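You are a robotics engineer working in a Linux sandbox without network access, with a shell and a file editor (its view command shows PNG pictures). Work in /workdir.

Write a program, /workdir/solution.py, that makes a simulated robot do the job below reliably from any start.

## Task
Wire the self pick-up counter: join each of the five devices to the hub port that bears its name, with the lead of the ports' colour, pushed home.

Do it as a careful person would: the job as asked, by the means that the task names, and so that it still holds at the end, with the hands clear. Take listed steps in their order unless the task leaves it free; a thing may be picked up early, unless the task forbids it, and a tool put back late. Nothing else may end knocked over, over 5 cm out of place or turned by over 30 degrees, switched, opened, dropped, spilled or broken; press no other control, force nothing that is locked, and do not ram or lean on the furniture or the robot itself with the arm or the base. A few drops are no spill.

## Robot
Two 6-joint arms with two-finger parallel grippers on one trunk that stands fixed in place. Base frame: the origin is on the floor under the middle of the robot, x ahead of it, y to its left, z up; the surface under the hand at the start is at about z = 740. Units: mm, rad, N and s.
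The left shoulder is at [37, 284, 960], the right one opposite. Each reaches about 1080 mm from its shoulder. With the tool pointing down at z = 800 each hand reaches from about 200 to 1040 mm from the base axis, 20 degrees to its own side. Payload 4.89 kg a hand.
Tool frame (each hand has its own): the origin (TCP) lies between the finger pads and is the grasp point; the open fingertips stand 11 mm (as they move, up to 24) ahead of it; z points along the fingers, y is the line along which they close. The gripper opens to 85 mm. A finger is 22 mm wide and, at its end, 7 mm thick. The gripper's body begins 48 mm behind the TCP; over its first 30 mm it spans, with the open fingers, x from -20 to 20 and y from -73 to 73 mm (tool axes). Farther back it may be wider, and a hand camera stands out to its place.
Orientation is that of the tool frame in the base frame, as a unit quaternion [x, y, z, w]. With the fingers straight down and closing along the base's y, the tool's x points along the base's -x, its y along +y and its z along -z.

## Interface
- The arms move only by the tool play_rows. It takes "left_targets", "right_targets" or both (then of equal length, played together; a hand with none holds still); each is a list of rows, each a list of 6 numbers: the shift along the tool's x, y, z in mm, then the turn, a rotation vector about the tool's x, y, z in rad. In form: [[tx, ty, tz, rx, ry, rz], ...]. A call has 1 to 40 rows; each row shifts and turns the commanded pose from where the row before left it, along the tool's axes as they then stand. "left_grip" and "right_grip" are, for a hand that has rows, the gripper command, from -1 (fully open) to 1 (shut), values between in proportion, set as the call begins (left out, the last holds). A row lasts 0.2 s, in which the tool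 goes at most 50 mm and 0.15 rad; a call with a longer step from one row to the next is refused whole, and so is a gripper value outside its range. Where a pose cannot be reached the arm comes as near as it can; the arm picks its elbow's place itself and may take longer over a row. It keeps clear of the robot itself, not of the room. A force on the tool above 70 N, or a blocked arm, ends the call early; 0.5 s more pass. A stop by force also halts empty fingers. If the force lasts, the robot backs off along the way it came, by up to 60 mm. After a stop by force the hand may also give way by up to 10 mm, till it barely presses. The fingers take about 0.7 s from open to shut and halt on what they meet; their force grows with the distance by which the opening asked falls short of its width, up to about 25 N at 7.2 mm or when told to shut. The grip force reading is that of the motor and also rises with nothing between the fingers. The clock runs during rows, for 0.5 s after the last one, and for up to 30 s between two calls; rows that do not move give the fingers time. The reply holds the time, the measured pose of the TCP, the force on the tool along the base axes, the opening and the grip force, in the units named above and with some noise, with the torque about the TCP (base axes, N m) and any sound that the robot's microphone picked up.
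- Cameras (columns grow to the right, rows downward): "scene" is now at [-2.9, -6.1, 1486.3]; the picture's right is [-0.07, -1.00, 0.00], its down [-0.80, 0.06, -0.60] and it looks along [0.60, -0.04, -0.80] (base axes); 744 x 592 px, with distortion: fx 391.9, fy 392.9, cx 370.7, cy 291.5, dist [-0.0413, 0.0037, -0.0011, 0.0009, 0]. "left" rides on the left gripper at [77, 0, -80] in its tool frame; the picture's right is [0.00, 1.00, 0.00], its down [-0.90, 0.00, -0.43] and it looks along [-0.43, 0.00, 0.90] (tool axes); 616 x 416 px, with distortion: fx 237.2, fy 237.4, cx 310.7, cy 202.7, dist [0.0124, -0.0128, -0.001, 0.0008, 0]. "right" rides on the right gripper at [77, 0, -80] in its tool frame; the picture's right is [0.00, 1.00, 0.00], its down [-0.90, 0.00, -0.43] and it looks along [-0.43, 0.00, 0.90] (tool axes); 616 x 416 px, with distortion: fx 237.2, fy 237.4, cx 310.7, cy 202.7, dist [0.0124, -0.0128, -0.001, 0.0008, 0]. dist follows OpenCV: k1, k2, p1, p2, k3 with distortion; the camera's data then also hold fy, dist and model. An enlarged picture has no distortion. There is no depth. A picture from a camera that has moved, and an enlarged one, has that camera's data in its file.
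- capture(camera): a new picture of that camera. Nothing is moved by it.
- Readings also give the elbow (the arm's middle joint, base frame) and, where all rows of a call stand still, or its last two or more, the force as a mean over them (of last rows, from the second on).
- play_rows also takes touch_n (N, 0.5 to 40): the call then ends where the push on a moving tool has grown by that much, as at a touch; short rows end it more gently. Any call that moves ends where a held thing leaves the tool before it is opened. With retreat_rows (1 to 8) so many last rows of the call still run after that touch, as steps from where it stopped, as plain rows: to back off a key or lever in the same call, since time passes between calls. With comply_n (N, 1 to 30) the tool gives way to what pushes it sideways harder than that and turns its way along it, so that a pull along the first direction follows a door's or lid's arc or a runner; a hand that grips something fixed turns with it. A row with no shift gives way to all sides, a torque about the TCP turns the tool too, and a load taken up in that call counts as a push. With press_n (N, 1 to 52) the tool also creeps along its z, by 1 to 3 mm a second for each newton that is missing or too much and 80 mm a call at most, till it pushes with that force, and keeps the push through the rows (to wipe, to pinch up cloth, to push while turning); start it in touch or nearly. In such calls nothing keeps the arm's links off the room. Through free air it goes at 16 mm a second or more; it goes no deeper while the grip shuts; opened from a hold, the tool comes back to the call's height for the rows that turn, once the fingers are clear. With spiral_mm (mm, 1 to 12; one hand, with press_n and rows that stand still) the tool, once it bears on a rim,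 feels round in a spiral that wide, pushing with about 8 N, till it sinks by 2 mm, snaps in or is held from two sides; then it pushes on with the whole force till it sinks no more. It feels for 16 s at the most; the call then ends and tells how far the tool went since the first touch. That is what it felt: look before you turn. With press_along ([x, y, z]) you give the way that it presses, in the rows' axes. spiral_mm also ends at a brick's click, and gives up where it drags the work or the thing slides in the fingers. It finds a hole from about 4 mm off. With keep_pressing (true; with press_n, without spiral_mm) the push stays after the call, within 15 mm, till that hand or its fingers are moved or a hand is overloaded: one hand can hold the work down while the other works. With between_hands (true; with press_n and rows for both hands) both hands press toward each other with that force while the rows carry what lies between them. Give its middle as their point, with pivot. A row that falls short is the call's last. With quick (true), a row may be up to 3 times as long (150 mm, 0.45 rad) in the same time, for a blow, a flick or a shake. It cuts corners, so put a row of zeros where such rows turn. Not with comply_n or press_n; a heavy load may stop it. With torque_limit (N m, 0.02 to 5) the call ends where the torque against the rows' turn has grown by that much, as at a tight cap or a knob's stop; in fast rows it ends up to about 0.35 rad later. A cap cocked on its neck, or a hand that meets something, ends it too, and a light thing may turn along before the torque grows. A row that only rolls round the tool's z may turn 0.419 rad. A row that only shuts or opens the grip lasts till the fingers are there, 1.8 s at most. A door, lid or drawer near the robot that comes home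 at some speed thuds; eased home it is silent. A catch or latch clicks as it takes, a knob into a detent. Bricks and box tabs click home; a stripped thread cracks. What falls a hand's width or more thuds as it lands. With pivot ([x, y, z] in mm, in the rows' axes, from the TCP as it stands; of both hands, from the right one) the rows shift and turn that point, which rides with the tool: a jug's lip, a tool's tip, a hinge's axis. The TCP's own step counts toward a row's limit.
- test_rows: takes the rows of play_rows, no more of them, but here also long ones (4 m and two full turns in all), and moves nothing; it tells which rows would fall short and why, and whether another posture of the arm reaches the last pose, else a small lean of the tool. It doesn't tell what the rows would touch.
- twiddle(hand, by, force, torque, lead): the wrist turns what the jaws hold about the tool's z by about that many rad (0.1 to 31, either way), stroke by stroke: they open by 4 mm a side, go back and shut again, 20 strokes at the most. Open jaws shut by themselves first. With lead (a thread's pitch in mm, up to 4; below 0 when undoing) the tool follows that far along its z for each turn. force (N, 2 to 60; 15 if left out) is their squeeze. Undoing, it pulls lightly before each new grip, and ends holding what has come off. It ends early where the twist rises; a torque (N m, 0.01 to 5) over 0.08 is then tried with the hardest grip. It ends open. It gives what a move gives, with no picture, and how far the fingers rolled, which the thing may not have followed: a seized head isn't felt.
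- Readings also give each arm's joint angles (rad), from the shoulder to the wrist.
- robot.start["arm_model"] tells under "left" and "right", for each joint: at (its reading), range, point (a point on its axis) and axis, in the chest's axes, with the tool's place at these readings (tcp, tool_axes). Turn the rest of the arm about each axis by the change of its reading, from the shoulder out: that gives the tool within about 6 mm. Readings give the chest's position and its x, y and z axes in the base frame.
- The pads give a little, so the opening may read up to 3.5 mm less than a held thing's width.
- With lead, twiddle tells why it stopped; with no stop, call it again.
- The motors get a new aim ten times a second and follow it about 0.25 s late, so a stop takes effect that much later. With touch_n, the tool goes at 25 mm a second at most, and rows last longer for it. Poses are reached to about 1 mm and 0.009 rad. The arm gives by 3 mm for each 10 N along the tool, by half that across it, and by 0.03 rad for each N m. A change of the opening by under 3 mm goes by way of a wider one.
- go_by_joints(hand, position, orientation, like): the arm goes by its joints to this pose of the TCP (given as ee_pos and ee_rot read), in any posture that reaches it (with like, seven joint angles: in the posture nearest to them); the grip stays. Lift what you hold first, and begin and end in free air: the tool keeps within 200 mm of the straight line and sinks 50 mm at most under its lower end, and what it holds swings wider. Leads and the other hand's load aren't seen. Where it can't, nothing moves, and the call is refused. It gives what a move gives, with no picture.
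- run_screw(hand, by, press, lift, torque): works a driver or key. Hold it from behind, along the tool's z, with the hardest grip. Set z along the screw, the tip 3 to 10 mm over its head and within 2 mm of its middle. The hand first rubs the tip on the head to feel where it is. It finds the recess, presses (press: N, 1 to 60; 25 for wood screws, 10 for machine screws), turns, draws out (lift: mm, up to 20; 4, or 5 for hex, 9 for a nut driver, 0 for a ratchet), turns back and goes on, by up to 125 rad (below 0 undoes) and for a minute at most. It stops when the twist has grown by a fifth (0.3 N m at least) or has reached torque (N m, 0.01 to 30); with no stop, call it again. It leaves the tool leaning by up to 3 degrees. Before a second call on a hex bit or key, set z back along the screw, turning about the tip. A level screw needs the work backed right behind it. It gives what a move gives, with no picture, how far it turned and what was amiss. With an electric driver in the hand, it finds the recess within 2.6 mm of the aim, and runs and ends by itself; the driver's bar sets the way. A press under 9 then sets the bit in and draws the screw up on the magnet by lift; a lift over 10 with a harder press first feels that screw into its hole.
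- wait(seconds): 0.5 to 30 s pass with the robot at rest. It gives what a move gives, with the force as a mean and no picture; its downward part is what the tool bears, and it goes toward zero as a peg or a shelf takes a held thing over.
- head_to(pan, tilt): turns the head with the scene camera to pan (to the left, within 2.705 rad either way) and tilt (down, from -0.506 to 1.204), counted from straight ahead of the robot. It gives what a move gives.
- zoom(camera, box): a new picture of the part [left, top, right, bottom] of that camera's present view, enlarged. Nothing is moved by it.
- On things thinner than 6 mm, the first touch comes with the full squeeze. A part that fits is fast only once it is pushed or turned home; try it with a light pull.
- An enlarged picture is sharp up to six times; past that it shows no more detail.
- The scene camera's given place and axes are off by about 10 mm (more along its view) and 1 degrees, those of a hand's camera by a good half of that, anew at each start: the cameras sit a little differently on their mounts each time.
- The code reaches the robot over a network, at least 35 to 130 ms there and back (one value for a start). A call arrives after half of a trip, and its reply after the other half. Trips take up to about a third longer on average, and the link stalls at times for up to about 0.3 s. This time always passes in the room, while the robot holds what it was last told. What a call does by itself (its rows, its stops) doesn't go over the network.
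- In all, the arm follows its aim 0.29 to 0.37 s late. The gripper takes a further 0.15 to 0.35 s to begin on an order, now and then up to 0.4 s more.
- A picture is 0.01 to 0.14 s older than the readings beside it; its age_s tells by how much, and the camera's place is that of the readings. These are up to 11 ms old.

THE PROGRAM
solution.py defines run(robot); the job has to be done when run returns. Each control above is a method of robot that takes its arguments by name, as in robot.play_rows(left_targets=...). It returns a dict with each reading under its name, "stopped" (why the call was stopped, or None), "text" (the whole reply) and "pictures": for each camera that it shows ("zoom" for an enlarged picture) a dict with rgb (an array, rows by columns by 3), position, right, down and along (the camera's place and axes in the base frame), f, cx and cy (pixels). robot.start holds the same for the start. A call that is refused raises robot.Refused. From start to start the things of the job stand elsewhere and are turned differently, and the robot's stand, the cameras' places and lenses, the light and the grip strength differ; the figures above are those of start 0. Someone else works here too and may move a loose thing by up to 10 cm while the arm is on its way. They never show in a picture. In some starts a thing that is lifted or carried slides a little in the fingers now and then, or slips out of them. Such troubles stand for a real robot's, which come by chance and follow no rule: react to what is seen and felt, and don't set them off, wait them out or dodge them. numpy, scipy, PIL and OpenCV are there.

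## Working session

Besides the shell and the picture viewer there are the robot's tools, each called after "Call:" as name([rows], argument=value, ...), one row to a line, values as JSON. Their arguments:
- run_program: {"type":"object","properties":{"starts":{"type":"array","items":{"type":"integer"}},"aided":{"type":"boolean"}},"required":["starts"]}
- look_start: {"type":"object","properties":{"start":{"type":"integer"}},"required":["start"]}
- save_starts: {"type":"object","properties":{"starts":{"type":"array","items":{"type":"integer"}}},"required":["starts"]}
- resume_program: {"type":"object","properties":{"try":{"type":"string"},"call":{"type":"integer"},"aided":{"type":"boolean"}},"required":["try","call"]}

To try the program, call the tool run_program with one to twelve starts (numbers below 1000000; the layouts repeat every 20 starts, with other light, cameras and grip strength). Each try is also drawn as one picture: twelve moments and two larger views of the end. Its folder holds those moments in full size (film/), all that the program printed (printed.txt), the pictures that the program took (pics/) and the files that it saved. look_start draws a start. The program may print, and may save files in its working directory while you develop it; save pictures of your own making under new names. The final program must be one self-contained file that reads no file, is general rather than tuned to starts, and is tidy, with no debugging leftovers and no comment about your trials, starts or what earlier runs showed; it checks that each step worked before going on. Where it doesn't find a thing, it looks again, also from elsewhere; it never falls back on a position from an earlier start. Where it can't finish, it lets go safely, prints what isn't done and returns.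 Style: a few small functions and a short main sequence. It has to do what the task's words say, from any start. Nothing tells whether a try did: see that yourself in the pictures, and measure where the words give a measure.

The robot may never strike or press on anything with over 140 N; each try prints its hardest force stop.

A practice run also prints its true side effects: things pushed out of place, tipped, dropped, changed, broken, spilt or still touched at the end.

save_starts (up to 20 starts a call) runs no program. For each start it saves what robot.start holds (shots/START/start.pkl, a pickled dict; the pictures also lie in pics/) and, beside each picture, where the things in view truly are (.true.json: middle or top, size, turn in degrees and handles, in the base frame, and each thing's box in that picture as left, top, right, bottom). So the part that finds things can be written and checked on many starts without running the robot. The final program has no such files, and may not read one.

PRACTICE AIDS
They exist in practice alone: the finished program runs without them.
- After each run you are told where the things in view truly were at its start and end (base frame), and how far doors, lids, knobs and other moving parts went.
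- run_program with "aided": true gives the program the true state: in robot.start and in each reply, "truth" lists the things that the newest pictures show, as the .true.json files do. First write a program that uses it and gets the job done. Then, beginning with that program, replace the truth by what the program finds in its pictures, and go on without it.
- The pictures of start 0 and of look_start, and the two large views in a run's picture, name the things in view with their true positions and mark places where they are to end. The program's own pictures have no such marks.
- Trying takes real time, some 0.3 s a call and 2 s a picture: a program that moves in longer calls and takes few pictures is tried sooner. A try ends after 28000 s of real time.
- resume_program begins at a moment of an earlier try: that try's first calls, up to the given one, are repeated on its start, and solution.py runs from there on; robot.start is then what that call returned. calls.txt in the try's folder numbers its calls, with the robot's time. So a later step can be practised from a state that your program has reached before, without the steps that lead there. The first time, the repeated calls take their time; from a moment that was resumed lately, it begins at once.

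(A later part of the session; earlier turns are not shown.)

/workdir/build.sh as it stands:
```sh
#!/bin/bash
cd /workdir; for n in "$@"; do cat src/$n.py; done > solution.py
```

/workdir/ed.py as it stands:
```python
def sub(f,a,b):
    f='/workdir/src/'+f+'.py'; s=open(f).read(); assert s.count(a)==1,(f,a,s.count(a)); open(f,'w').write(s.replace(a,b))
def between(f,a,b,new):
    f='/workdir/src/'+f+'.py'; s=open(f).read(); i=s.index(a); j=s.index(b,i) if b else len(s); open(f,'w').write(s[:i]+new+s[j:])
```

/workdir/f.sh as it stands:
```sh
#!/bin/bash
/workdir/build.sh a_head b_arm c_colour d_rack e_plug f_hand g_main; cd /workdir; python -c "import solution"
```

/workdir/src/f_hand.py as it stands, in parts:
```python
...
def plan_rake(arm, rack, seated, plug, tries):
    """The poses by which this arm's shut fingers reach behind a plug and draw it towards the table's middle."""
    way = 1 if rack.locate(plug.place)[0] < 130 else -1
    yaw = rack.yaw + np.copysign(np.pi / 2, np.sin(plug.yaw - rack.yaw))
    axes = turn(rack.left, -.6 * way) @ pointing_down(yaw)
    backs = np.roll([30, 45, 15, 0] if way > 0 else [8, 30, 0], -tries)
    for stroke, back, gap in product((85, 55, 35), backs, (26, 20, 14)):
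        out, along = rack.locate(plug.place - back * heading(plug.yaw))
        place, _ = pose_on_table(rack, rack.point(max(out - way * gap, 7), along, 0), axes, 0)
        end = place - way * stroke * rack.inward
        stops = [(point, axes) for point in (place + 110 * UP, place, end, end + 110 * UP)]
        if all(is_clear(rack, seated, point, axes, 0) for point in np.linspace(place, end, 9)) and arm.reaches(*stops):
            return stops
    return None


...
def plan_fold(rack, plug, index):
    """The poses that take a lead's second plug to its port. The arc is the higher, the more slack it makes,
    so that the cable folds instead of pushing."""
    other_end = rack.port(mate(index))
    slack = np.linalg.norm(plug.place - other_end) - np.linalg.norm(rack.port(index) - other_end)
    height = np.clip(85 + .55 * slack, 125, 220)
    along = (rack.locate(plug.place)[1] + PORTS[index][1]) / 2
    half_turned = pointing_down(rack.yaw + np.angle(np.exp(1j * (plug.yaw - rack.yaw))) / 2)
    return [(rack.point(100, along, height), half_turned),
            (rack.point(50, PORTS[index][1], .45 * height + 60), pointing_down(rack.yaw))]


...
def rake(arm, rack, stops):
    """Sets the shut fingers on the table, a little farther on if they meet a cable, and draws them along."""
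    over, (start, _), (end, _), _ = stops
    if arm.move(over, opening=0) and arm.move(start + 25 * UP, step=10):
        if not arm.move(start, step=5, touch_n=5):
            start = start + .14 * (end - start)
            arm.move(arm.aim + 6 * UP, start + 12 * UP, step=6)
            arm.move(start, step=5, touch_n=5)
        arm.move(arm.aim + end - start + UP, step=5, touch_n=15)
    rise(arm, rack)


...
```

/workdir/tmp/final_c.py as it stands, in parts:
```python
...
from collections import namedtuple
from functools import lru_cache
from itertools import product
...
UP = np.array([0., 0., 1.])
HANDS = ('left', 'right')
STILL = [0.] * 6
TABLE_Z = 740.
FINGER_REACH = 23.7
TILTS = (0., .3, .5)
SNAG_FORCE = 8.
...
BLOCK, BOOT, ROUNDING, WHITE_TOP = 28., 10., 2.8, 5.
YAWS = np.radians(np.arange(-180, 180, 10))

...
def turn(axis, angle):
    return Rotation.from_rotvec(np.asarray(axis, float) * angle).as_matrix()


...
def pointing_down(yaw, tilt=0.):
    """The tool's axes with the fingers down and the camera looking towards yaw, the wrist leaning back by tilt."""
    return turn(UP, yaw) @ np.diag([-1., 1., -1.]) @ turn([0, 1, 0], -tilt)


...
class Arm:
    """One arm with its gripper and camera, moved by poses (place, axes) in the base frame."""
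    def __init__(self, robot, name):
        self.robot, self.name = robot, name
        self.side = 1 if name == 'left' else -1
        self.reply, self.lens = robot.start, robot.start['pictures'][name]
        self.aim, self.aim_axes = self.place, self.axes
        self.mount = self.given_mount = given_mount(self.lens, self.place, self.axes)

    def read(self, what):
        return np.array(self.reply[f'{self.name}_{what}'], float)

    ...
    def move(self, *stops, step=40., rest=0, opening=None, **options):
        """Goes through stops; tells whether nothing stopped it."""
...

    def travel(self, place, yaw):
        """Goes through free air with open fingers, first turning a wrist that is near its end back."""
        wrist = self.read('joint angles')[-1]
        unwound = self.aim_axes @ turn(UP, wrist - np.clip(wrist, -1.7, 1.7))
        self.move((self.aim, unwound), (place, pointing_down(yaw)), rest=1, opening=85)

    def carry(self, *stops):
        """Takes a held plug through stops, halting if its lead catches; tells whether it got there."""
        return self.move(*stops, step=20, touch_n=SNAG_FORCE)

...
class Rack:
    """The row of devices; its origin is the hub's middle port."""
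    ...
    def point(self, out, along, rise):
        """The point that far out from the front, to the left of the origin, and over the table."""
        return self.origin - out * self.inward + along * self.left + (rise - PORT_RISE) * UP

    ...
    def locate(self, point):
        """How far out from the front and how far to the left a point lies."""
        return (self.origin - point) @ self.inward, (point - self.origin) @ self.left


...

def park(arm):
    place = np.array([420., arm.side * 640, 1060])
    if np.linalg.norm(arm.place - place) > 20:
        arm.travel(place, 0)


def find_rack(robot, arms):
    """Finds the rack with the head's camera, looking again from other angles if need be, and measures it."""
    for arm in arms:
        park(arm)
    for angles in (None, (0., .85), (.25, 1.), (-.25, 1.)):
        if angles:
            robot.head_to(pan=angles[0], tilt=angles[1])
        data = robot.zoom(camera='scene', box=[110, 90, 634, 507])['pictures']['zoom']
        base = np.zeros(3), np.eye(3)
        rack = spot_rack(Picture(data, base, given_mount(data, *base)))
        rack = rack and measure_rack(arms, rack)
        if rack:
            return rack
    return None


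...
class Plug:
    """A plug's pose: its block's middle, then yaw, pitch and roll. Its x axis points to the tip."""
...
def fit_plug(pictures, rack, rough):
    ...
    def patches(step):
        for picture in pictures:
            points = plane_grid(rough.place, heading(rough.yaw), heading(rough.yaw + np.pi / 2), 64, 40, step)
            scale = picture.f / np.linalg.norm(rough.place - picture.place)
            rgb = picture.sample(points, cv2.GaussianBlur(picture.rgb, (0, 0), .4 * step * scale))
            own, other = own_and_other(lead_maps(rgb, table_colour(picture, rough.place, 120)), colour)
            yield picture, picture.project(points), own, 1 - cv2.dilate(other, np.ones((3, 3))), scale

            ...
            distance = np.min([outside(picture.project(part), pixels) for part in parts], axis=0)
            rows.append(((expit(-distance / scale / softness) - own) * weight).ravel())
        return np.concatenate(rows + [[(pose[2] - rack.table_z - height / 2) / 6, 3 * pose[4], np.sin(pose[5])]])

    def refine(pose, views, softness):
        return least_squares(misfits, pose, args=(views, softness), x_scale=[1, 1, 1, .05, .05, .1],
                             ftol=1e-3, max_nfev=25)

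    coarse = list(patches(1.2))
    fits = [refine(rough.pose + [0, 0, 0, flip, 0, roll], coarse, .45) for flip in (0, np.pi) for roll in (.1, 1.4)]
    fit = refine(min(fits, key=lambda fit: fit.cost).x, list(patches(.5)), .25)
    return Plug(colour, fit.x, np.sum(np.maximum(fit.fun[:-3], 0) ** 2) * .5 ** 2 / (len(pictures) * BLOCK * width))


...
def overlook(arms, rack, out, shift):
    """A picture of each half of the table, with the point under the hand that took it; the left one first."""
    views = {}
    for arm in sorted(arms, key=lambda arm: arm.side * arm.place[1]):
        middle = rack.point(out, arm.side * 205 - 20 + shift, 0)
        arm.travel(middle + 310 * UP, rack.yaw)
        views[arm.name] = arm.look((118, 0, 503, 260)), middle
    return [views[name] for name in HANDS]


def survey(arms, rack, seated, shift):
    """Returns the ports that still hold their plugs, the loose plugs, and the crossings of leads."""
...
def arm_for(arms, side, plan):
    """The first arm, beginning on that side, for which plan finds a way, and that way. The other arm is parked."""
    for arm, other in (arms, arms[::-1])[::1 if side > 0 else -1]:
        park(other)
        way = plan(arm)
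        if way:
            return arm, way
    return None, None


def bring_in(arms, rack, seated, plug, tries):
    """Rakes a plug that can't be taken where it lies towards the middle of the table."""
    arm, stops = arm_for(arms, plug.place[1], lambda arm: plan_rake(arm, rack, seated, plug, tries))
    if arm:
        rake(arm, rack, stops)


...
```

View /workdir/tmp/a.png

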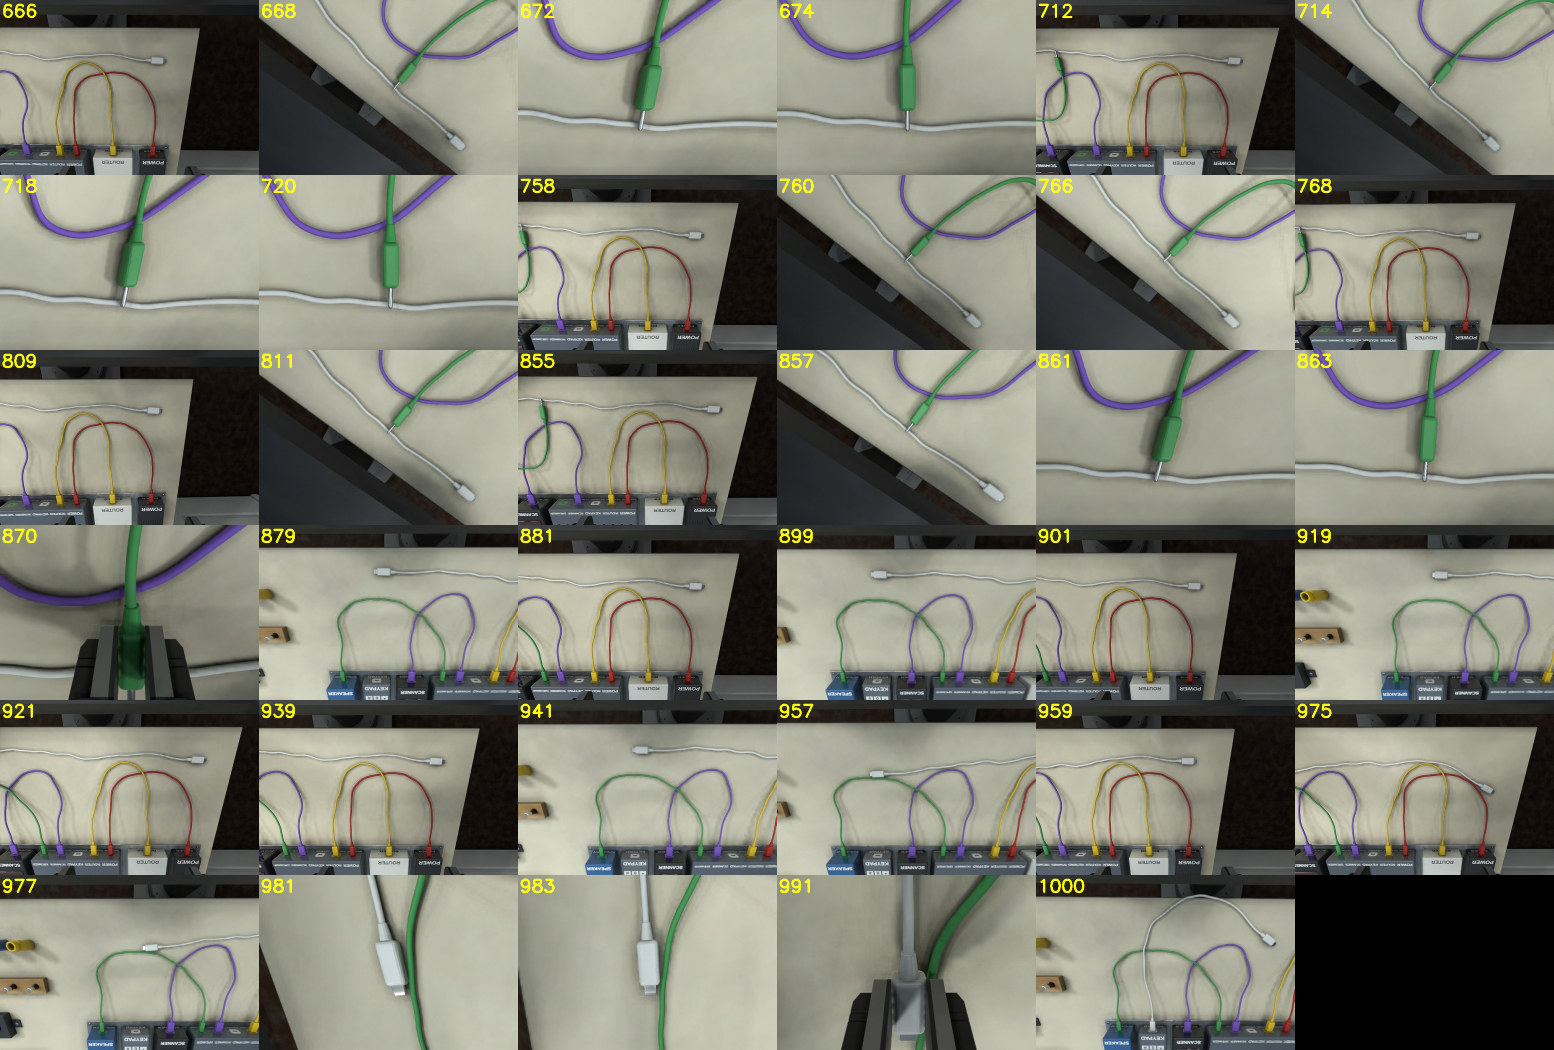

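```bash
cd /workdir && cat > tmp/e3.py <<'E'
from ed import *
sub('a_head','TABLE_Z = 740.\n','TABLE_Z = 740.\nCLEAR_OF_TRUNK = 300.\n')
sub('a_head','np.arange(-180, 180, 10)','np.arange(-175, 180, 10)')
between('b_arm','    def travel(self','    def carry(self','''    def is_at(self, place):
        return np.linalg.norm(self.place - place) < 20

    def travel(self, place, yaw):
        """Goes through free air with open fingers; tells whether it got there. A wrist that is near its end first
        turns back, at a place where the camera can swing past the trunk."""
        wrist, clear = self.read('joint angles')[-1], np.r_[max(self.aim[0], CLEAR_OF_TRUNK), self.aim[1:]]
        unwound = self.aim_axes @ turn(UP, wrist - np.clip(wrist, -1.7, 1.7))
        self.move(clear, (clear, unwound), (place, pointing_down(yaw)), rest=1, opening=85)
        if not self.is_at(place) and not self.reply['stopped']:
            self.move(np.r_[self.aim[:2], place[2]])
            self.go_by_joints(place, pointing_down(yaw))
        return self.is_at(place)

    def go_by_joints(self, place, axes):
        """Goes to a pose, if it can, in a posture like the one the arm began in."""
        with suppress(self.robot.Refused):
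            self.reply = self.robot.go_by_joints(hand=self.name, position=place.tolist(), like=self.posture.tolist(),
                                                 orientation=Rotation.from_matrix(axes).as_quat().tolist())
            self.aim, self.aim_axes = self.place, self.axes

''')
sub('b_arm','''        self.aim, self.aim_axes = self.place, self.axes
        self.mount =''','''        self.aim, self.aim_axes, self.posture = self.place, self.axes, self.read('joint angles')
        self.mount =''')
sub('a_head','from functools','from contextlib import suppress\nfrom functools')
between('d_rack','def park(arm):','def find_rack','''def park(arm):
    """Takes an arm out to its side; tells whether it is there."""
    place = np.array([420., arm.side * 640, 1060])
    return arm.is_at(place) or arm.travel(place, 0)


''')
sub('g_main','''        park(other)
        way = plan(arm)
''','''        way = park(other) and plan(arm)
''')
sub('g_main','''    views = {}
''','''    views, room = {}, True
''')
sub('g_main','''        arm.travel(middle + 310 * UP, rack.yaw)
''','''        room = room and arm.travel(middle + 310 * UP, rack.yaw)
''')
sub('e_plug','for flip in (0, np.pi) for roll in (.1, 1.4)]','for flip in flips for roll in (.1, 1.4)]')
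sub('e_plug','    coarse = list(patches(1.2))\n','    coarse, flips = list(patches(1.2)), (0, -np.copysign(np.pi, rough.yaw))\n')
sub('f_hand','''    half_turned = pointing_down(rack.yaw + np.angle(np.exp(1j * (plug.yaw - rack.yaw))) / 2)
    return [(rack.point(100, along, height), half_turned),''','''    return [(rack.point(100, along, height), pointing_down((rack.yaw + plug.yaw) / 2)),''')
E
PYTHONPATH=. python tmp/e3.py; grep -n "found\[0\]" -B8 -A3 src/f_hand.py
```

```text
149-    axes = pointing_down(rough.yaw)
150-    over = rough.place + axes @ [-70, 0, -143]
151-    beside = 100 * np.copysign(1, axes[:, 1] @ (rack.point(150, 0, 0) - rough.place)) * axes[:, 1]
152-    pictures = []
153-    for place in (over + beside, over):
154-        arm.move((place, axes), rest=2, opening=85)
155-        pictures.append(arm.look_at(rough.place))
156-    found = spot_plugs(pictures[1], rack, rough.place, 130, [rough.colour], seated)
157:    plug = found and fit_plug(pictures, rack, found[0])
158-    return (plug, pictures[1]) if plug and plug.doubt < .16 else (None, None)
159-
160-
```

```bash
cd /workdir && cat > tmp/e4.py <<'E'
from ed import *
sub('e_plug','for flip in flips for roll in (.1, 1.4)]','for flip in (0, np.pi) for roll in (.1, 1.4)]')
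sub('e_plug','    coarse, flips = list(patches(1.2)), (0, -np.copysign(np.pi, rough.yaw))\n','    coarse = list(patches(1.2))\n')
sub('f_hand','''    return (plug, pictures[1]) if plug and plug.doubt < .16 else (None, None)
''','''    if not plug or plug.doubt > .16:
        return None, None
    plug.yaw = np.unwrap([rough.yaw, plug.yaw])[1]  # so that the wrist turns back the way it came
    return plug, pictures[1]
''')
E
PYTHONPATH=. python tmp/e4.py; cat > src/x_stuck.py <<'E'
def _run(robot):
    arms = [Arm(robot, name) for name in HANDS]; left, right = arms
    log('ranges', [j['range'] for j in robot.start['arm_model']['right']['joints']] if 'joints' in robot.start['arm_model']['right'] else list(robot.start['arm_model']['right']))
    if abs(left.place[0] - 587.9) > .6:
        rack = find_rack(robot, arms)
        _move = Arm.move
        def move(self, *stops, **k):
            r = _move(self, *stops, **k)
            if 'touch_n' in k: log('   touch', r, 'goal', np.round(stops[-1], 1), 'at', self.place, 'aim', self.aim.round(1), self.read('force'))
            return r
        Arm.move = move
        for tries in range(3):
            _, plugs, _ = survey(arms, rack, set(), 0)
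            plug = min((p for p in plugs if p.colour == 'white'), key=lambda p: p.place[1])
            if rack.locate(plug.place)[0] < 230: break
            bring_in(arms, rack, set(), plug, tries)
        return
    for arm in arms: park(arm)
    # the old way out of the half-turned pose, then the way by joints
    right.travel(np.array([330., -200, 1050]), 0)
    right.move((np.array([208., -110, 892]), pointing_down(-3.13)), rest=2)
    wrist = right.read('joint angles')[-1]
    r = right.move((right.aim, right.aim_axes @ turn(UP, wrist - np.clip(wrist, -1.7, 1.7))), rest=1)
    log('OLD', r, right.place, right.read('joint angles'), right.reply['stopped'])
    left.travel(np.array([330., 210, 1050]), 0)
    rack = Rack([476, 25, 775, 0]); plug = Plug('green', [278, -110, 748, -3.2, 0, 0])
    stops = plan_rake(left, rack, set(), plug, 2)
    if stops:
        log('LEFT', np.round(stops[0][0]), left.move(stops[0], opening=0, touch_n=4), left.place, left.read('force'), left.reply['stopped'])
        robot.capture(camera='scene')
    log('park left', park(left))
    right.move(np.r_[right.aim[:2], 1060]); log('up', right.place)
    right.go_by_joints(np.array([420., -640, 1060]), pointing_down(0)); log('JOINTS', right.place, right.read('joint angles'), right.reply['text'][:200].replace('\n', ' '))
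    for arm in arms:
        for (x, y), yaw in product(((208, 110), (185, 0), (170, 220)), (-175, 175)):
            home = np.array([330., arm.side * 200, 1050]); arm.travel(home, 0)
            a = arm.move((np.array([x, arm.side * y, 892.]), pointing_down(np.radians(yaw))), rest=2); p, w = arm.place, arm.read('joint angles')[-1]
            n = len(_LOG); log('NEW', arm.name, x, y, yaw, a, p, w, '->', arm.travel(home, 0), len(_LOG) - n)
        park(arm)
E
./build.sh a_head b_arm c_colour d_rack e_plug f_hand g_main z_dev x_stuck; python -c "import solution"
```

```text
(no output)
```

Call:
run_program(starts=[256,0], aided=true)

```text
start 256: the program ran to its end; ended at 109 s after 53 calls; force stops 0; side effects: none; picture: runs/058_start256/film.png
truly, at the start (base frame, mm): red lead middle [374.0, 109.0, 743.0]; red plug middle [349.0, 359.0, 746.0], turned 6.0 degrees; red plug middle [399.0, -142.0, 746.0], turned -174.0 degrees; purple lead middle [417.0, -89.0, 742.0]; purple plug middle [435.0, 142.0, 745.0], turned -4.0 degrees; purple plug middle [399.0, -319.0, 745.0], turned 176.0 degrees; yellow lead middle [337.0, -29.0, 744.0]; yellow plug middle [344.0, 210.0, 746.0], turned -5.0 degrees; yellow plug middle [309.0, -261.0, 746.0], turned 154.0 degrees; green lead middle [312.0, -115.0, 742.0]; green plug middle [363.0, 143.0, 745.0], turned -10.0 degrees; green plug middle [251.0, -371.0, 745.0], turned 165.0 degrees; white lead middle [238.0, 52.0, 742.0]; white plug middle [248.0, 312.0, 745.0], turned -2.0 degrees; white plug middle [229.0, -208.0, 745.0], turned 178.0 degrees
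truly, at the end (base frame, mm): red lead middle [374.0, 109.0, 743.0]; red plug middle [349.0, 359.0, 746.0], turned 6.0 degrees; red plug middle [399.0, -142.0, 746.0], turned -174.0 degrees; purple lead middle [417.0, -89.0, 742.0]; purple plug middle [435.0, 142.0, 745.0], turned -4.0 degrees; purple plug middle [399.0, -319.0, 745.0], turned 176.0 degrees; yellow lead middle [339.0, -31.0, 744.0]; yellow plug middle [344.0, 210.0, 746.0], turned -5.0 degrees; yellow plug middle [312.0, -265.0, 746.0], turned 159.0 degrees; green lead middle [323.0, -117.0, 742.0]; green plug middle [363.0, 144.0, 745.0], turned -10.0 degrees; green plug middle [252.0, -370.0, 745.0], turned 159.0 degrees; white lead middle [268.0, 46.0, 742.0]; white plug middle [248.0, 304.0, 745.0], turned -1.0 degrees; white plug middle [302.0, -212.0, 745.0], turned 178.0 degrees; battery middle [361.0, -467.0, 767.0], turned -90.0 degrees

start 0: the program ran to its end; ended at 230 s after 65 calls; force stops 0; side effects: none; picture: runs/058_start0/film.png
truly, at the start (base frame, mm): red lead middle [512.0, 51.0, 747.0]; red plug middle [557.0, 289.0, 746.0], turned -16.0 degrees; red plug middle [586.0, -165.0, 748.0], turned -138.0 degrees; purple lead middle [542.0, -67.0, 742.0]; purple plug middle [568.0, 161.0, 745.0], turned -9.0 degrees; purple plug middle [510.0, -294.0, 745.0], turned 173.0 degrees; yellow lead middle [513.0, -46.0, 744.0]; yellow plug middle [454.0, 187.0, 746.0], turned 11.0 degrees; yellow plug middle [597.0, -273.0, 746.0], turned -160.0 degrees; green lead middle [535.0, -157.0, 744.0]; green plug middle [489.0, 102.0, 745.0], turned 12.0 degrees; green plug middle [569.0, -418.0, 745.0], turned -171.0 degrees; white lead middle [397.0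, 12.0, 742.0]; white plug middle [409.0, 272.0, 745.0], turned -2.0 degrees; white plug middle [387.0, -248.0, 745.0], turned 178.0 degrees; battery middle [511.0, -517.0, 767.0], turned -90.0 degrees
truly, at the end (base frame, mm): red lead middle [512.0, 51.0, 747.0]; red plug middle [557.0, 289.0, 746.0], turned -16.0 degrees; red plug middle [586.0, -165.0, 748.0], turned -138.0 degrees; purple lead middle [542.0, -67.0, 742.0]; purple plug middle [568.0, 161.0, 745.0], turned -9.0 degrees; purple plug middle [510.0, -294.0, 745.0], turned 173.0 degrees; yellow lead middle [513.0, -46.0, 744.0]; yellow plug middle [454.0, 187.0, 746.0], turned 11.0 degrees; yellow plug middle [597.0, -273.0, 746.0], turned -160.0 degrees; green lead middle [535.0, -157.0, 744.0]; green plug middle [489.0, 102.0, 745.0], turned 12.0 degrees; green plug middle [569.0, -418.0, 745.0], turned -171.0 degrees; white lead middle [397.0, 12.0, 742.0]; white plug middle [409.0, 272.0, 745.0], turned -2.0 degrees; white plug middle [387.0, -248.0, 745.0], turned 178.0 degrees; tag barrel middle [421.0, -621.0, 772.0], turned -90.0 degrees
```

```bash
cd /workdir; ./f.sh; cat runs/058*/log.txt | cut -c1-260
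```

```text
[0] ranges ['at', 'range', 'point', 'axis', 'slides', 'tcp', 'tool_axes']
[4]        SHORT n: row 22 (row 22: joint 6 at its end (1 is at the shoulder); short by 8.0 mm and 0.105 rad)
[5]        SHORT n: row 1 (row 1: joint 6 at its end (1 is at the shoulder); short by 1.0 mm and 0.105 rad)
[5] OLD False [ 236.9 -130.7  927.8] [ 0.613 -0.307  0.     2.4    2.091  1.567  3.056] None
[11] LEFT [ 281. -110.  875.] False [302.4  19.8 946.4] [ 0.2  0.8 -0.2] stopped in row 9 (left hand): the force on the tool changed by as much as was asked (hand on the other arm); the commanded pose now lies on the row's line, as far along as the tool got
[13] park left True
[14] up [ 236.2 -132.9 1059.1]
[15] JOINTS [ 420.2 -640.4 1060. ] [-0.874 -0.201  0.     1.963  1.763  1.567 -0.867] clock: 44.1 left_ee_pos: [416.3, 640.4, 1062.0] left_ee_rot: [0.0, 1.0, 0.002, -0.002] left_force: [0.6, 0.1, 0.3] left_wrist_torque: [0.02, 0.0, 0.02] left_opening: 85.1 lef
[18] NEW left 208 110 -175 True [206.5 110.1 891.4] -2.325 -> True 1
[20]        SHORT n: row 21 (row 21: joint 6 at its end (1 is at the shoulder); short by 3.0 mm and 0.035 rad)
[21] NEW left 208 110 175 False [231.9 128.9 926. ] 3.061 -> True 1
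[24] NEW left 185 0 -175 True [184.2   0.2 893.5] -2.084 -> True 1
[26]        SHORT n: row 20 (row 20: joint 6 at its end (1 is at the shoulder); short by 10.0 mm and 0.087 rad)
[27] NEW left 185 0 175 False [223.6  54.7 930.7] 3.067 -> True 1
[30] NEW left 170 220 -175 True [170.5 220.2 893.4] -2.62 -> True 1
[32]        SHORT n: row 23 (row 23: joint 6 at its end (1 is at the shoulder); short by 4.0 mm and 0.052 rad)
[33] NEW left 170 220 175 False [190.3 217.1 912.9] 3.06 -> True 1
[36]        SHORT n: row 22 (row 22: joint 6 at its end (1 is at the shoulder); short by 8.0 mm and 0.105 rad)
[37]        SHORT n: row 4 (row 4: joint 6 at its end (1 is at the shoulder); short by 1.0 mm and 0.105 rad)
[39] NEW right 208 110 -175 False [ 230.6 -129.2  923.4] 3.061 -> True 3
[42]        SHORT n: row 9 (row 9: joint 6 at its end (1 is at the shoulder); short by 1.0 mm and 0.052 rad)
[44] NEW right 208 110 175 True [ 206.9 -110.6  891.1] -2.33 -> True 3
[46]        SHORT n: row 20 (row 20: joint 6 at its end (1 is at the shoulder); short by 10.0 mm and 0.105 rad)
[47]        SHORT n: row 4 (row 4: joint 6 at its end (1 is at the shoulder); short by 2.0 mm and 0.087 rad)
[49] NEW right 185 0 -175 False [223.6 -53.  931.3] 3.06 -> True 3
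[52]        SHORT n: row 11 (row 11: joint 6 at its end (1 is at the shoulder); short by 10.0 mm and 0.122 rad)
[54] NEW right 185 0 175 True [187.4  -0.1 891.4] -2.084 -> True 3
[56]        SHORT n: row 24 (row 24: joint 6 at its end (1 is at the shoulder); short by 8.0 mm and 0.105 rad)
[57]        SHORT n: row 5 (row 5: joint 6 at its end (1 is at the shoulder); short by 1.0 mm and 0.087 rad)
[59] NEW right 170 220 -175 False [ 191.  -219.7  911.6] 3.06 -> True 3
[62]        SHORT n: row 7 (row 7: joint 6 at its end (1 is at the shoulder); short by 1.0 mm and 0.07 rad)
[64] NEW right 170 220 175 True [ 170.3 -219.5  891.4] -2.604 -> True 3
[0] ranges ['at', 'range', 'point', 'axis', 'slides', 'tcp', 'tool_axes']
[25] rack [476.082  25.076 774.664  -0.001] good 17 36 [0.2  0.54 1.01]
[29] SURVEY [] over:yg g(224,-394,-105 d0.00) r(127,333,95 d0.00) y(131,183,85 d0.00) p(75,-344,-95 d0.01) p(41,116,85 d0.01) y(165,-285,-115 d0.01) r(76,-167,-85 d0.03) w(246,-235,-95 d0.06) g(114,114,85 d0.07) w(227,285,85 d0.18)
[34]    touch False goal [ 220.8 -202.3  765. ] at [ 221.2 -202.1  768.9] aim [ 221.2 -202.1  768.9] [ 0.6 -0.7  0. ]
[36]    touch False goal [ 232.7 -202.3  765. ] at [ 233.2 -202.   772.2] aim [ 233.2 -202.   772.2] [-0.1 -0.3  1.6]
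[37]    touch True goal [ 306.3 -202.1  773.2] at [ 305.4 -202.6  772.8] aim [ 306.  -202.3  773.1] [ 1.7 -0.3  0. ]
[38]   raked
[42] SURVEY [] over:yg g(224,-394,-105 d0.00) y(131,182,85 d0.01) r(127,333,95 d0.01) p(75,-344,-95 d0.01) y(165,-285,-115 d0.02) p(41,116,85 d0.02) r(77,-166,-85 d0.03) g(113,116,85 d0.04) w(243,-235,-95 d0.05) w(227,286,85 d0.22)
[47]    touch True goal [ 225.7 -180.3  765. ] at [ 225.8 -180.1  765.1] aim [ 225.7 -180.3  765. ] [-1.   1.  -0.1]
[48]    touch True goal [ 310.7 -180.4  766. ] at [ 311.3 -180.3  766. ] aim [ 310.9 -180.3  766. ] [ 0.4 -0.2  0.3]
[49]   raked
[53] SURVEY [] over:yg y(131,183,85 d0.00) r(127,333,95 d0.00) p(75,-344,-95 d0.01) y(162,-289,-115 d0.02) p(41,116,85 d0.02) r(77,-167,-85 d0.03) w(173,-238,-95 d0.04) g(113,116,85 d0.05) g(222,-393,-105 d0.08) w(227,279,85 d0.21) g(167,-246,85 d0.70 c0.50)
```

```bash
cd /workdir && cat > tmp/e5.py <<'E'
from ed import *
sub('a_head','CLEAR_OF_TRUNK = 300.\n','')
between('b_arm','    def travel(self','        if not self.is_at(place) and','''    def travel(self, place, yaw):
        """Goes through free air with open fingers, first turning a wrist that is near its end back; tells whether
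        it got there."""
        wrist = self.side * self.read('joint angles')[-1]
        unwound = self.aim_axes @ turn(UP, wrist - np.clip(wrist, -1.7, 1.7))
        self.move((self.aim, unwound), (place, pointing_down(yaw)), rest=1, opening=85)
''')
sub('f_hand','''    backs = np.roll([30, 45, 15, 0] if way > 0 else [8, 30, 0], -tries)
    for stroke, back, gap in product((85, 55, 35), backs, (26, 20, 14)):''','''    backs, gaps = ([30, 45, 15, 0], (26, 20, 14)) if way > 0 else ([8, 30, 0], (34, 26, 20, 14))
    for stroke, back, gap in product((85, 55, 35), np.roll(backs, -tries), gaps):''')
sub('f_hand','''    """Sets the shut fingers on the table, a little farther on if they meet a cable, and draws them along."""''','''    """Sets the shut fingers on the table, farther out if they meet a cable by the rack, and draws them along."""''')
sub('f_hand','''        if not arm.move(start, step=5, touch_n=5):
''','''        if not arm.move(start, step=5, touch_n=5) and (end - start) @ rack.inward < 0:
''')
E
PYTHONPATH=. python tmp/e5.py; cat > src/x_stuck.py <<'E'
def _run(robot):
    arms = [Arm(robot, name) for name in HANDS]; left, right = arms
    if abs(left.place[0] - 587.9) > .6:
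        rack = find_rack(robot, arms)
        _move = Arm.move
        def move(self, *stops, **k):
            r = _move(self, *stops, **k)
            if 'touch_n' in k: log('   touch', r, 'goal', np.round(stops[-1], 1), 'at', self.place, self.read('force'))
            return r
        Arm.move = move
        for colour, way in (('green', 1), ('white', 1), ('white', -1)):
            _, plugs, _ = survey(arms, rack, set(), 0)
            plug = min((p for p in plugs if p.colour == colour and p.doubt < .5), key=lambda p: way * p.place[1])
            bring_in(arms, rack, set(), plug, 0)
        survey(arms, rack, set(), 0)
        return
    for arm in arms: park(arm)
    for arm in arms:
        for (x, y), yaw in product(((208, 110), (170, 0), (150, 220), (600, 400), (400, -300)), (-175, 175, -140 * -arm.side)):
            home = np.array([330., arm.side * 200, 1050]); arm.travel(home, 0)
            a = arm.move((np.array([x, arm.side * y, 892. + 60 * (x > 500)]), pointing_down(np.radians(yaw))), rest=2); p, w = arm.place, arm.read('joint angles')[-1]
            n = len(_LOG); log('NEW', arm.name, x, y, yaw, a, p, w, '->', park(arm) if yaw == 175 else arm.travel(home, 0), len(_LOG) - n)
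        park(arm)
E
./build.sh a_head b_arm c_colour d_rack e_plug f_hand g_main z_dev x_stuck; python -c "import solution"
```

```text
(no output)
```

Call:
run_program(starts=[256,0,250], aided=true)

```text
start 256: the program ran to its end; ended at 130 s after 62 calls; force stops 0; side effects: none; picture: runs/059_start256/film.png
truly, at the start (base frame, mm): red lead middle [374.0, 109.0, 743.0]; red plug middle [349.0, 359.0, 746.0], turned 6.0 degrees; red plug middle [399.0, -142.0, 746.0], turned -174.0 degrees; purple lead middle [417.0, -89.0, 742.0]; purple plug middle [435.0, 142.0, 745.0], turned -4.0 degrees; purple plug middle [399.0, -319.0, 745.0], turned 176.0 degrees; yellow lead middle [337.0, -29.0, 744.0]; yellow plug middle [344.0, 210.0, 746.0], turned -5.0 degrees; yellow plug middle [309.0, -261.0, 746.0], turned 154.0 degrees; green lead middle [312.0, -115.0, 742.0]; green plug middle [363.0, 143.0, 745.0], turned -10.0 degrees; green plug middle [251.0, -371.0, 745.0], turned 165.0 degrees; white lead middle [238.0, 52.0, 742.0]; white plug middle [248.0, 312.0, 745.0], turned -2.0 degrees; white plug middle [229.0, -208.0, 745.0], turned 178.0 degrees
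truly, at the end (base frame, mm): red lead middle [374.0, 109.0, 743.0]; red plug middle [349.0, 359.0, 746.0], turned 6.0 degrees; red plug middle [399.0, -142.0, 746.0], turned -174.0 degrees; purple lead middle [417.0, -89.0, 742.0]; purple plug middle [435.0, 142.0, 745.0], turned -4.0 degrees; purple plug middle [399.0, -319.0, 745.0], turned 176.0 degrees; yellow lead middle [337.0, -32.0, 744.0]; yellow plug middle [344.0, 210.0, 746.0], turned -5.0 degrees; yellow plug middle [335.0, -274.0, 746.0], turned 177.0 degrees; green lead middle [331.0, -119.0, 742.0]; green plug middle [363.0, 144.0, 745.0], turned -10.0 degrees; green plug middle [335.0, -382.0, 745.0], turned -164.0 degrees; white lead middle [287.0, 52.0, 742.0]; white plug middle [331.0, 304.0, 745.0], turned -20.0 degrees; white plug middle [309.0, -205.0, 745.0], turned -173.0 degrees; battery middle [361.0, -467.0, 767.0], turned -90.0 degrees

start 0: the program ran to its end; ended at 421 s after 98 calls; force stops 0; side effects: none; picture: runs/059_start0/film.png
truly, at the start (base frame, mm): red lead middle [512.0, 51.0, 747.0]; red plug middle [557.0, 289.0, 746.0], turned -16.0 degrees; red plug middle [586.0, -165.0, 748.0], turned -138.0 degrees; purple lead middle [542.0, -67.0, 742.0]; purple plug middle [568.0, 161.0, 745.0], turned -9.0 degrees; purple plug middle [510.0, -294.0, 745.0], turned 173.0 degrees; yellow lead middle [513.0, -46.0, 744.0]; yellow plug middle [454.0, 187.0, 746.0], turned 11.0 degrees; yellow plug middle [597.0, -273.0, 746.0], turned -160.0 degrees; green lead middle [535.0, -157.0, 744.0]; green plug middle [489.0, 102.0, 745.0], turned 12.0 degrees; green plug middle [569.0, -418.0, 745.0], turned -171.0 degrees; white lead middle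 [397.0, 12.0, 742.0]; white plug middle [409.0, 272.0, 745.0], turned -2.0 degrees; white plug middle [387.0, -248.0, 745.0], turned 178.0 degrees; battery middle [511.0, -517.0, 767.0], turned -90.0 degrees
truly, at the end (base frame, mm): red lead middle [512.0, 51.0, 747.0]; red plug middle [557.0, 289.0, 746.0], turned -16.0 degrees; red plug middle [586.0, -165.0, 748.0], turned -138.0 degrees; purple lead middle [542.0, -67.0, 742.0]; purple plug middle [568.0, 161.0, 745.0], turned -9.0 degrees; purple plug middle [510.0, -294.0, 745.0], turned 173.0 degrees; yellow lead middle [513.0, -46.0, 744.0]; yellow plug middle [454.0, 187.0, 746.0], turned 11.0 degrees; yellow plug middle [597.0, -273.0, 746.0], turned -160.0 degrees; green lead middle [535.0, -157.0, 744.0]; green plug middle [489.0, 102.0, 745.0], turned 12.0 degrees; green plug middle [569.0, -418.0, 745.0], turned -171.0 degrees; white lead middle [397.0, 12.0, 742.0]; white plug middle [409.0, 272.0, 745.0], turned -2.0 degrees; white plug middle [387.0, -248.0, 745.0], turned 178.0 degrees; tag barrel middle [421.0, -621.0, 772.0], turned -90.0 degrees

start 250: the program ran to its end; ended at 133 s after 62 calls; force stops 0; side effects: none; picture: runs/059_start250/film.png
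truly, at the start (base frame, mm): red lead middle [400.0, 19.0, 743.0]; red plug middle [396.0, 271.0, 746.0], turned 1.0 degrees; red plug middle [405.0, -232.0, 746.0], turned -179.0 degrees; purple lead middle [348.0, -133.0, 742.0]; purple plug middle [369.0, 98.0, 745.0], turned -5.0 degrees; purple plug middle [327.0, -363.0, 745.0], turned 175.0 degrees; yellow lead middle [419.0, -96.0, 743.0]; yellow plug middle [429.0, 148.0, 746.0], turned -2.0 degrees; yellow plug middle [408.0, -339.0, 746.0], turned 178.0 degrees; green lead middle [263.0, -37.0, 742.0]; green plug middle [267.0, 227.0, 745.0], turned -1.0 degrees; green plug middle [259.0, -301.0, 745.0], turned 179.0 degrees; white lead middle [251.0, 42.0, 742.0]; white plug middle [257.0, 302.0, 745.0], turned -1.0 degrees; white plug middle [246.0, -218.0, 745.0], turned 179.0 degrees
truly, at the end (base frame, mm): red lead middle [400.0, 19.0, 743.0]; red plug middle [396.0, 271.0, 746.0], turned 1.0 degrees; red plug middle [405.0, -232.0, 746.0], turned -179.0 degrees; purple lead middle [356.0, -133.0, 742.0]; purple plug middle [369.0, 98.0, 745.0], turned -5.0 degrees; purple plug middle [331.0, -362.0, 745.0], turned 159.0 degrees; yellow lead middle [419.0, -96.0, 743.0]; yellow plug middle [429.0, 148.0, 746.0], turned -2.0 degrees; yellow plug middle [408.0, -339.0, 746.0], turned 178.0 degrees; green lead middle [292.0, -34.0, 742.0]; green plug middle [295.0, 222.0, 745.0], turned -23.0 degrees; green plug middle [340.0, -289.0, 745.0], turned -179.0 degrees; white lead middle [277.0, 46.0, 742.0]; white plug middle [336.0, 282.0, 745.0], turned -43.0 degrees; white plug middle [325.0, -204.0, 745.0], turned -160.0 degrees; battery middle [361.0, -517.0, 767.0], turned -90.0 degrees
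```

```bash
cd /workdir; ./f.sh; cat runs/059*/log.txt | cut -c1-240 | sed 's/ [ryp]([^)]*)//g; s/(1 is at the shoulder)//'
```

```text
[5] NEW left 208 110 -175 True [208.5 109.7 890.8] -2.334 -> True 1
[7]        SHORT n: row 21 (row 21: joint 6 at its end ; short by 3.0 mm and 0.035 rad)
[8] NEW left 208 110 175 False [233.6 129.9 923.4] 3.06 -> True 1
[10]        SHORT n: row 21 (row 21: joint 6 at its end ; short by 8.0 mm and 0.087 rad)
[11] NEW left 208 110 140 False [212.3 113.2 898.1] 3.058 -> True 1
[14] NEW left 170 0 -175 True [171.3   0.5 892.7] -2.058 -> True 1
[16]        SHORT n: row 20 (row 20: joint 6 at its end ; short by 12.0 mm and 0.122 rad)
[17] NEW left 170 0 175 False [214.2  53.7 932.4] 3.061 -> True 1
[19]        SHORT n: row 19 (row 19: joint 6 at its end ; short by 10.0 mm and 0.07 rad)
[20] NEW left 170 0 140 False [189.   24.7 912.1] 3.065 -> True 1
[23] NEW left 150 220 -175 True [151.2 220.7 893.4] -2.573 -> True 1
[25]        SHORT n: row 23 (row 23: joint 6 at its end ; short by 6.0 mm and 0.07 rad)
[26]        SHORT n: row 14 (row 14: the arm would meet the robot's body; short by 37.0 mm and 0.087 rad)
[28] NEW left 150 220 175 False [175.5 219.4 911.6] 3.065 -> True 3
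[31] NEW left 150 220 140 True [152.2 219.2 890.9] 2.941 -> True 1
[33]        SHORT n: row 25 (row 25: joint 6 at its end ; short by 8.0 mm and 0.07 rad)
[34] NEW left 600 400 -175 False [585.9 387.8 955.7] -3.058 -> True 1
[37] NEW left 600 400 175 True [600.1 396.9 950.6] 2.841 -> True 1
[40] NEW left 600 400 140 True [600.  400.1 950. ] 2.224 -> True 1
[43] NEW left 400 -300 -175 True [ 400.7 -298.9  891.5] -2.094 -> True 1
[45]        SHORT n: row 19 (row 19: joint 6 at its end ; short by 5.0 mm and 0.035 rad)
[46] NEW left 400 -300 175 False [ 380.2 -158.   936.1] 3.063 -> True 1
[48]        SHORT n: row 19 (row 19: joint 6 at its end ; short by 14.0 mm and 0.07 rad)
[49] NEW left 400 -300 140 False [ 390.5 -239.1  911.7] 3.061 -> True 1
[52]        SHORT n: row 22 (row 22: joint 6 at its end ; short by 9.0 mm and 0.105 rad)
[53] NEW right 208 110 -175 False [ 234.3 -128.7  924. ] 3.061 -> True 1
[56] NEW right 208 110 175 True [ 208.4 -111.3  891.5] -2.337 -> True 1
[58]        SHORT n: row 21 (row 21: joint 6 at its end ; short by 8.0 mm and 0.087 rad)
[59] NEW right 208 110 -140 False [ 212.9 -113.6  897.1] 3.06 -> True 1
[61]        SHORT n: row 20 (row 20: joint 6 at its end ; short by 12.0 mm and 0.122 rad)
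[62] NEW right 170 0 -175 False [213.8 -53.4 935.1] 3.06 -> True 1
[65] NEW right 170 0 175 True [167.5   0.2 890.6] -2.047 -> True 1
[67]        SHORT n: row 19 (row 19: joint 6 at its end ; short by 9.0 mm and 0.07 rad)
[68] NEW right 170 0 -140 False [191.5 -25.8 910.6] 3.061 -> True 1
[70]        SHORT n: row 23 (row 23: joint 6 at its end ; short by 6.0 mm and 0.07 rad)
[71] NEW right 150 220 -175 False [ 175.4 -220.   912.2] 3.061 -> True 1
[74]        SHORT n: row 9 (row 9: the arm would meet the robot's body; short by 10.0 mm and 0.035 rad)
[75]        SHORT n: row 1 (row 1: the arm would meet the robot's body; short by 32.0 mm and 0.0 rad)
[76] NEW right 150 220 175 True [ 151.1 -221.6  891.2] -2.56 -> True 3
[79] NEW right 150 220 -140 True [ 149.4 -220.4  890.4] 2.939 -> True 1
[82] NEW right 600 400 -175 True [ 600.2 -400.   949.9] 2.838 -> True 1
[84]        SHORT n: row 25 (row 25: joint 6 at its end ; short by 8.0 mm and 0.07 rad)
[85] NEW right 600 400 175 False [ 584.2 -386.3  956.1] -3.058 -> True 1
[88] NEW right 600 400 -140 True [ 601.4 -400.5  955.6] 2.225 -> True 1
[90]        SHORT n: row 19 (row 19: joint 6 at its end ; short by 6.0 mm and 0.035 rad)
[91] NEW right 400 -300 -175 False [381.9 160.9 933.8] 3.061 -> True 1
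[94] NEW right 400 -300 175 True [400.7 295.9 891.8] -2.098 -> True 1
[96]        SHORT n: row 19 (row 19: joint 6 at its end ; short by 14.0 mm and 0.07 rad)
[97] NEW right 400 -300 -140 False [390.5 240.6 909.9] 3.061 -> True 1
[25] rack [475.94  -24.83  774.896   0.001] good 17 36 [0.25 0.51 0.57]
[29] SURVEY [] over: g(207,249,85 d0.03) g(218,-274,-95 d0.03) w(230,-194,-95 d0.05) w(218,327,95 d0.20)
[34]    touch True goal [ 241.7 -291.5  765.2] at [ 243.2 -291.6  764.9] [-0.1  0.8 -0.1]
[35]    touch True goal [ 327.2 -291.5  766.1] at [ 327.2 -290.9  765.9] [-0.5  0.6 -0.8]
[36]   raked
[40] SURVEY [] over: g(207,249,85 d0.03) w(230,-194,-95 d0.04) g(139,-261,-65 d0.08) w(218,327,95 d0.20)
[45]    touch True goal [ 229.7 -212.   765.2] at [ 230.9 -212.3  765.5] [ 0.   0.6 -0.1]
[46]    touch True goal [ 315.1 -212.   766.3] at [ 315.3 -211.4  766.7] [-1.8 -0.1  3.1]
[47]   raked
[51] SURVEY [] over: g(136,-261,-85 d0.01) g(209,249,95 d0.05) w(149,-181,-65 d0.10) w(218,326,85 d0.17)
[56]    touch True goal [239.9 293.1 765.2] at [241.5 293.  765.9] [ 0.4 -0.2 -0.3]
[57]    touch True goal [325.5 293.1 766.5] at [325.7 293.1 765. ] [ 0.8 -1.  -0.6]
[58]   raked
[62] SURVEY [] over: g(136,-261,-85 d0.03) g(180,243,65 d0.03) w(149,-182,-65 d0.13) w(138,306,45 d0.25)
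[25] rack [476.038  24.91  774.83   -0.001] good 17 36 [0.24 0.5  1.25]
[29] SURVEY [] over:yg g(224,-394,-105 d0.01) g(113,117,85 d0.02) w(246,-235,-95 d0.03) w(226,288,85 d0.22)
[34]    touch True goal [ 236.7 -361.7  765.1] at [ 236.9 -363.   764.6] [-0.2 -0.8  1.3]
[35]    touch True goal [ 321.8 -362.2  766. ] at [ 322.4 -363.   764.9] [-0.9  0.   0.8]
[36]   raked
[40] SURVEY [] over:yg w(246,-235,-95 d0.02) g(113,116,85 d0.03) g(135,-389,-55 d0.03) w(227,286,85 d0.18)
[45]    touch True goal [ 212.8 -202.5  765.1] at [ 213.2 -201.3  764.8] [-0.3  0.6  0.5]
[46]    touch True goal [ 298.  -202.1  766. ] at [ 299.  -201.5  766.1] [-2.1 -0.4  4.2]
[47]   raked
[51] SURVEY [] over:yg g(140,-404,-75 d0.02) w(165,-231,-85 d0.03) g(113,116,85 d0.03) w(227,283,85 d0.17)
[56]    touch True goal [231.3 301.1 765.1] at [231.5 300.6 765.2] [ 0.5 -0.3 -0.8]
[57]    touch True goal [316.4 300.8 766.2] at [316.9 300.7 765.9] [-1.1  0.5  2.9]
[58]   raked
[62] SURVEY [] over:yg g(141,-404,-75 d0.02) g(113,116,85 d0.04) w(165,-231,-85 d0.04) w(145,276,75 d0.27)
```

```bash
cd /workdir && python - <<'E'
from ed import *
sub('d_rack','''        park(arm)
    for finder''','''        if not park(arm):
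            return None
    for finder''')
sub('d_rack','''    for arm in arms:
        park(arm)
    for angles in (None, (0., .85), (.25, 1.), (-.25, 1.)):
''','''    for angles in (None, (0., .85), (.25, 1.), (-.25, 1.)):
        if not all(park(arm) for arm in arms):
            break
''')
E
./f.sh && cp solution.py tmp/final_d.py && md5sum solution.py && diff tmp/final_c.py solution.py; awk 'length>120' solution.py | wc -l; python -m pyflakes solution.py 2>&1 | head; rm -f runs/05[89]*/calls.pkl
```

```text
af2195d0e3ff7c21bb767b71a23394ce  solution.py
6a7
> from contextlib import suppress
44c45
< YAWS = np.radians(np.arange(-180, 180, 10))
---
> YAWS = np.radians(np.arange(-175, 180, 10))
133c134
<         self.aim, self.aim_axes = self.place, self.axes
---
>         self.aim, self.aim_axes, self.posture = self.place, self.axes, self.read('joint angles')
188a190,192
>     def is_at(self, place):
>         return np.linalg.norm(self.place - place) < 20
> 
190,191c194,196
<         """Goes through free air with open fingers, first turning a wrist that is near its end back."""
<         wrist = self.read('joint angles')[-1]
---
>         """Goes through free air with open fingers, first turning a wrist that is near its end back; tells whether
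>         it got there."""
>         wrist = self.side * self.read('joint angles')[-1]
193a199,209
>         if not self.is_at(place) and not self.reply['stopped']:
>             self.move(np.r_[self.aim[:2], place[2]])
>             self.go_by_joints(place, pointing_down(yaw))
>         return self.is_at(place)
> 
>     def go_by_joints(self, place, axes):
>         """Goes to a pose, if it can, in a posture like the one the arm began in."""
>         with suppress(self.robot.Refused):
>             self.reply = self.robot.go_by_joints(hand=self.name, position=place.tolist(), like=self.posture.tolist(),
>                                                  orientation=Rotation.from_matrix(axes).as_quat().tolist())
>             self.aim, self.aim_axes = self.place, self.axes
366c382,383
<         park(arm)
---
>         if not park(arm):
>             return None
373a391
>     """Takes an arm out to its side; tells whether it is there."""
375,376c393
<     if np.linalg.norm(arm.place - place) > 20:
<         arm.travel(place, 0)
---
>     return arm.is_at(place) or arm.travel(place, 0)
381,382d397
<     for arm in arms:
<         park(arm)
383a399,400
>         if not all(park(arm) for arm in arms):
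>             break
592,593c609,610
<     backs = np.roll([30, 45, 15, 0] if way > 0 else [8, 30, 0], -tries)
<     for stroke, back, gap in product((85, 55, 35), backs, (26, 20, 14)):
---
>     backs, gaps = ([30, 45, 15, 0], (26, 20, 14)) if way > 0 else ([8, 30, 0], (34, 26, 20, 14))
>     for stroke, back, gap in product((85, 55, 35), np.roll(backs, -tries), gaps):
666,667c683
<     half_turned = pointing_down(rack.yaw + np.angle(np.exp(1j * (plug.yaw - rack.yaw))) / 2)
<     return [(rack.point(100, along, height), half_turned),
---
>     return [(rack.point(100, along, height), pointing_down((rack.yaw + plug.yaw) / 2)),
703c719,722
<     return (plug, pictures[1]) if plug and plug.doubt < .16 else (None, None)
---
>     if not plug or plug.doubt > .16:
>         return None, None
>     plug.yaw = np.unwrap([rough.yaw, plug.yaw])[1]  # so that the wrist turns back the way it came
>     return plug, pictures[1]
712c731
<     """Sets the shut fingers on the table, a little farther on if they meet a cable, and draws them along."""
---
>     """Sets the shut fingers on the table, farther out if they meet a cable by the rack, and draws them along."""
715c734
<         if not arm.move(start, step=5, touch_n=5):
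---
>         if not arm.move(start, step=5, touch_n=5) and (end - start) @ rack.inward < 0:
866c885
<     views = {}
---
>     views, room = {}, True
869c888
<         arm.travel(middle + 310 * UP, rack.yaw)
---
>         room = room and arm.travel(middle + 310 * UP, rack.yaw)
916,917c935
<         park(other)
<         way = plan(arm)
---
>         way = park(other) and plan(arm)
0
python3.13: No module named pyflakes
```

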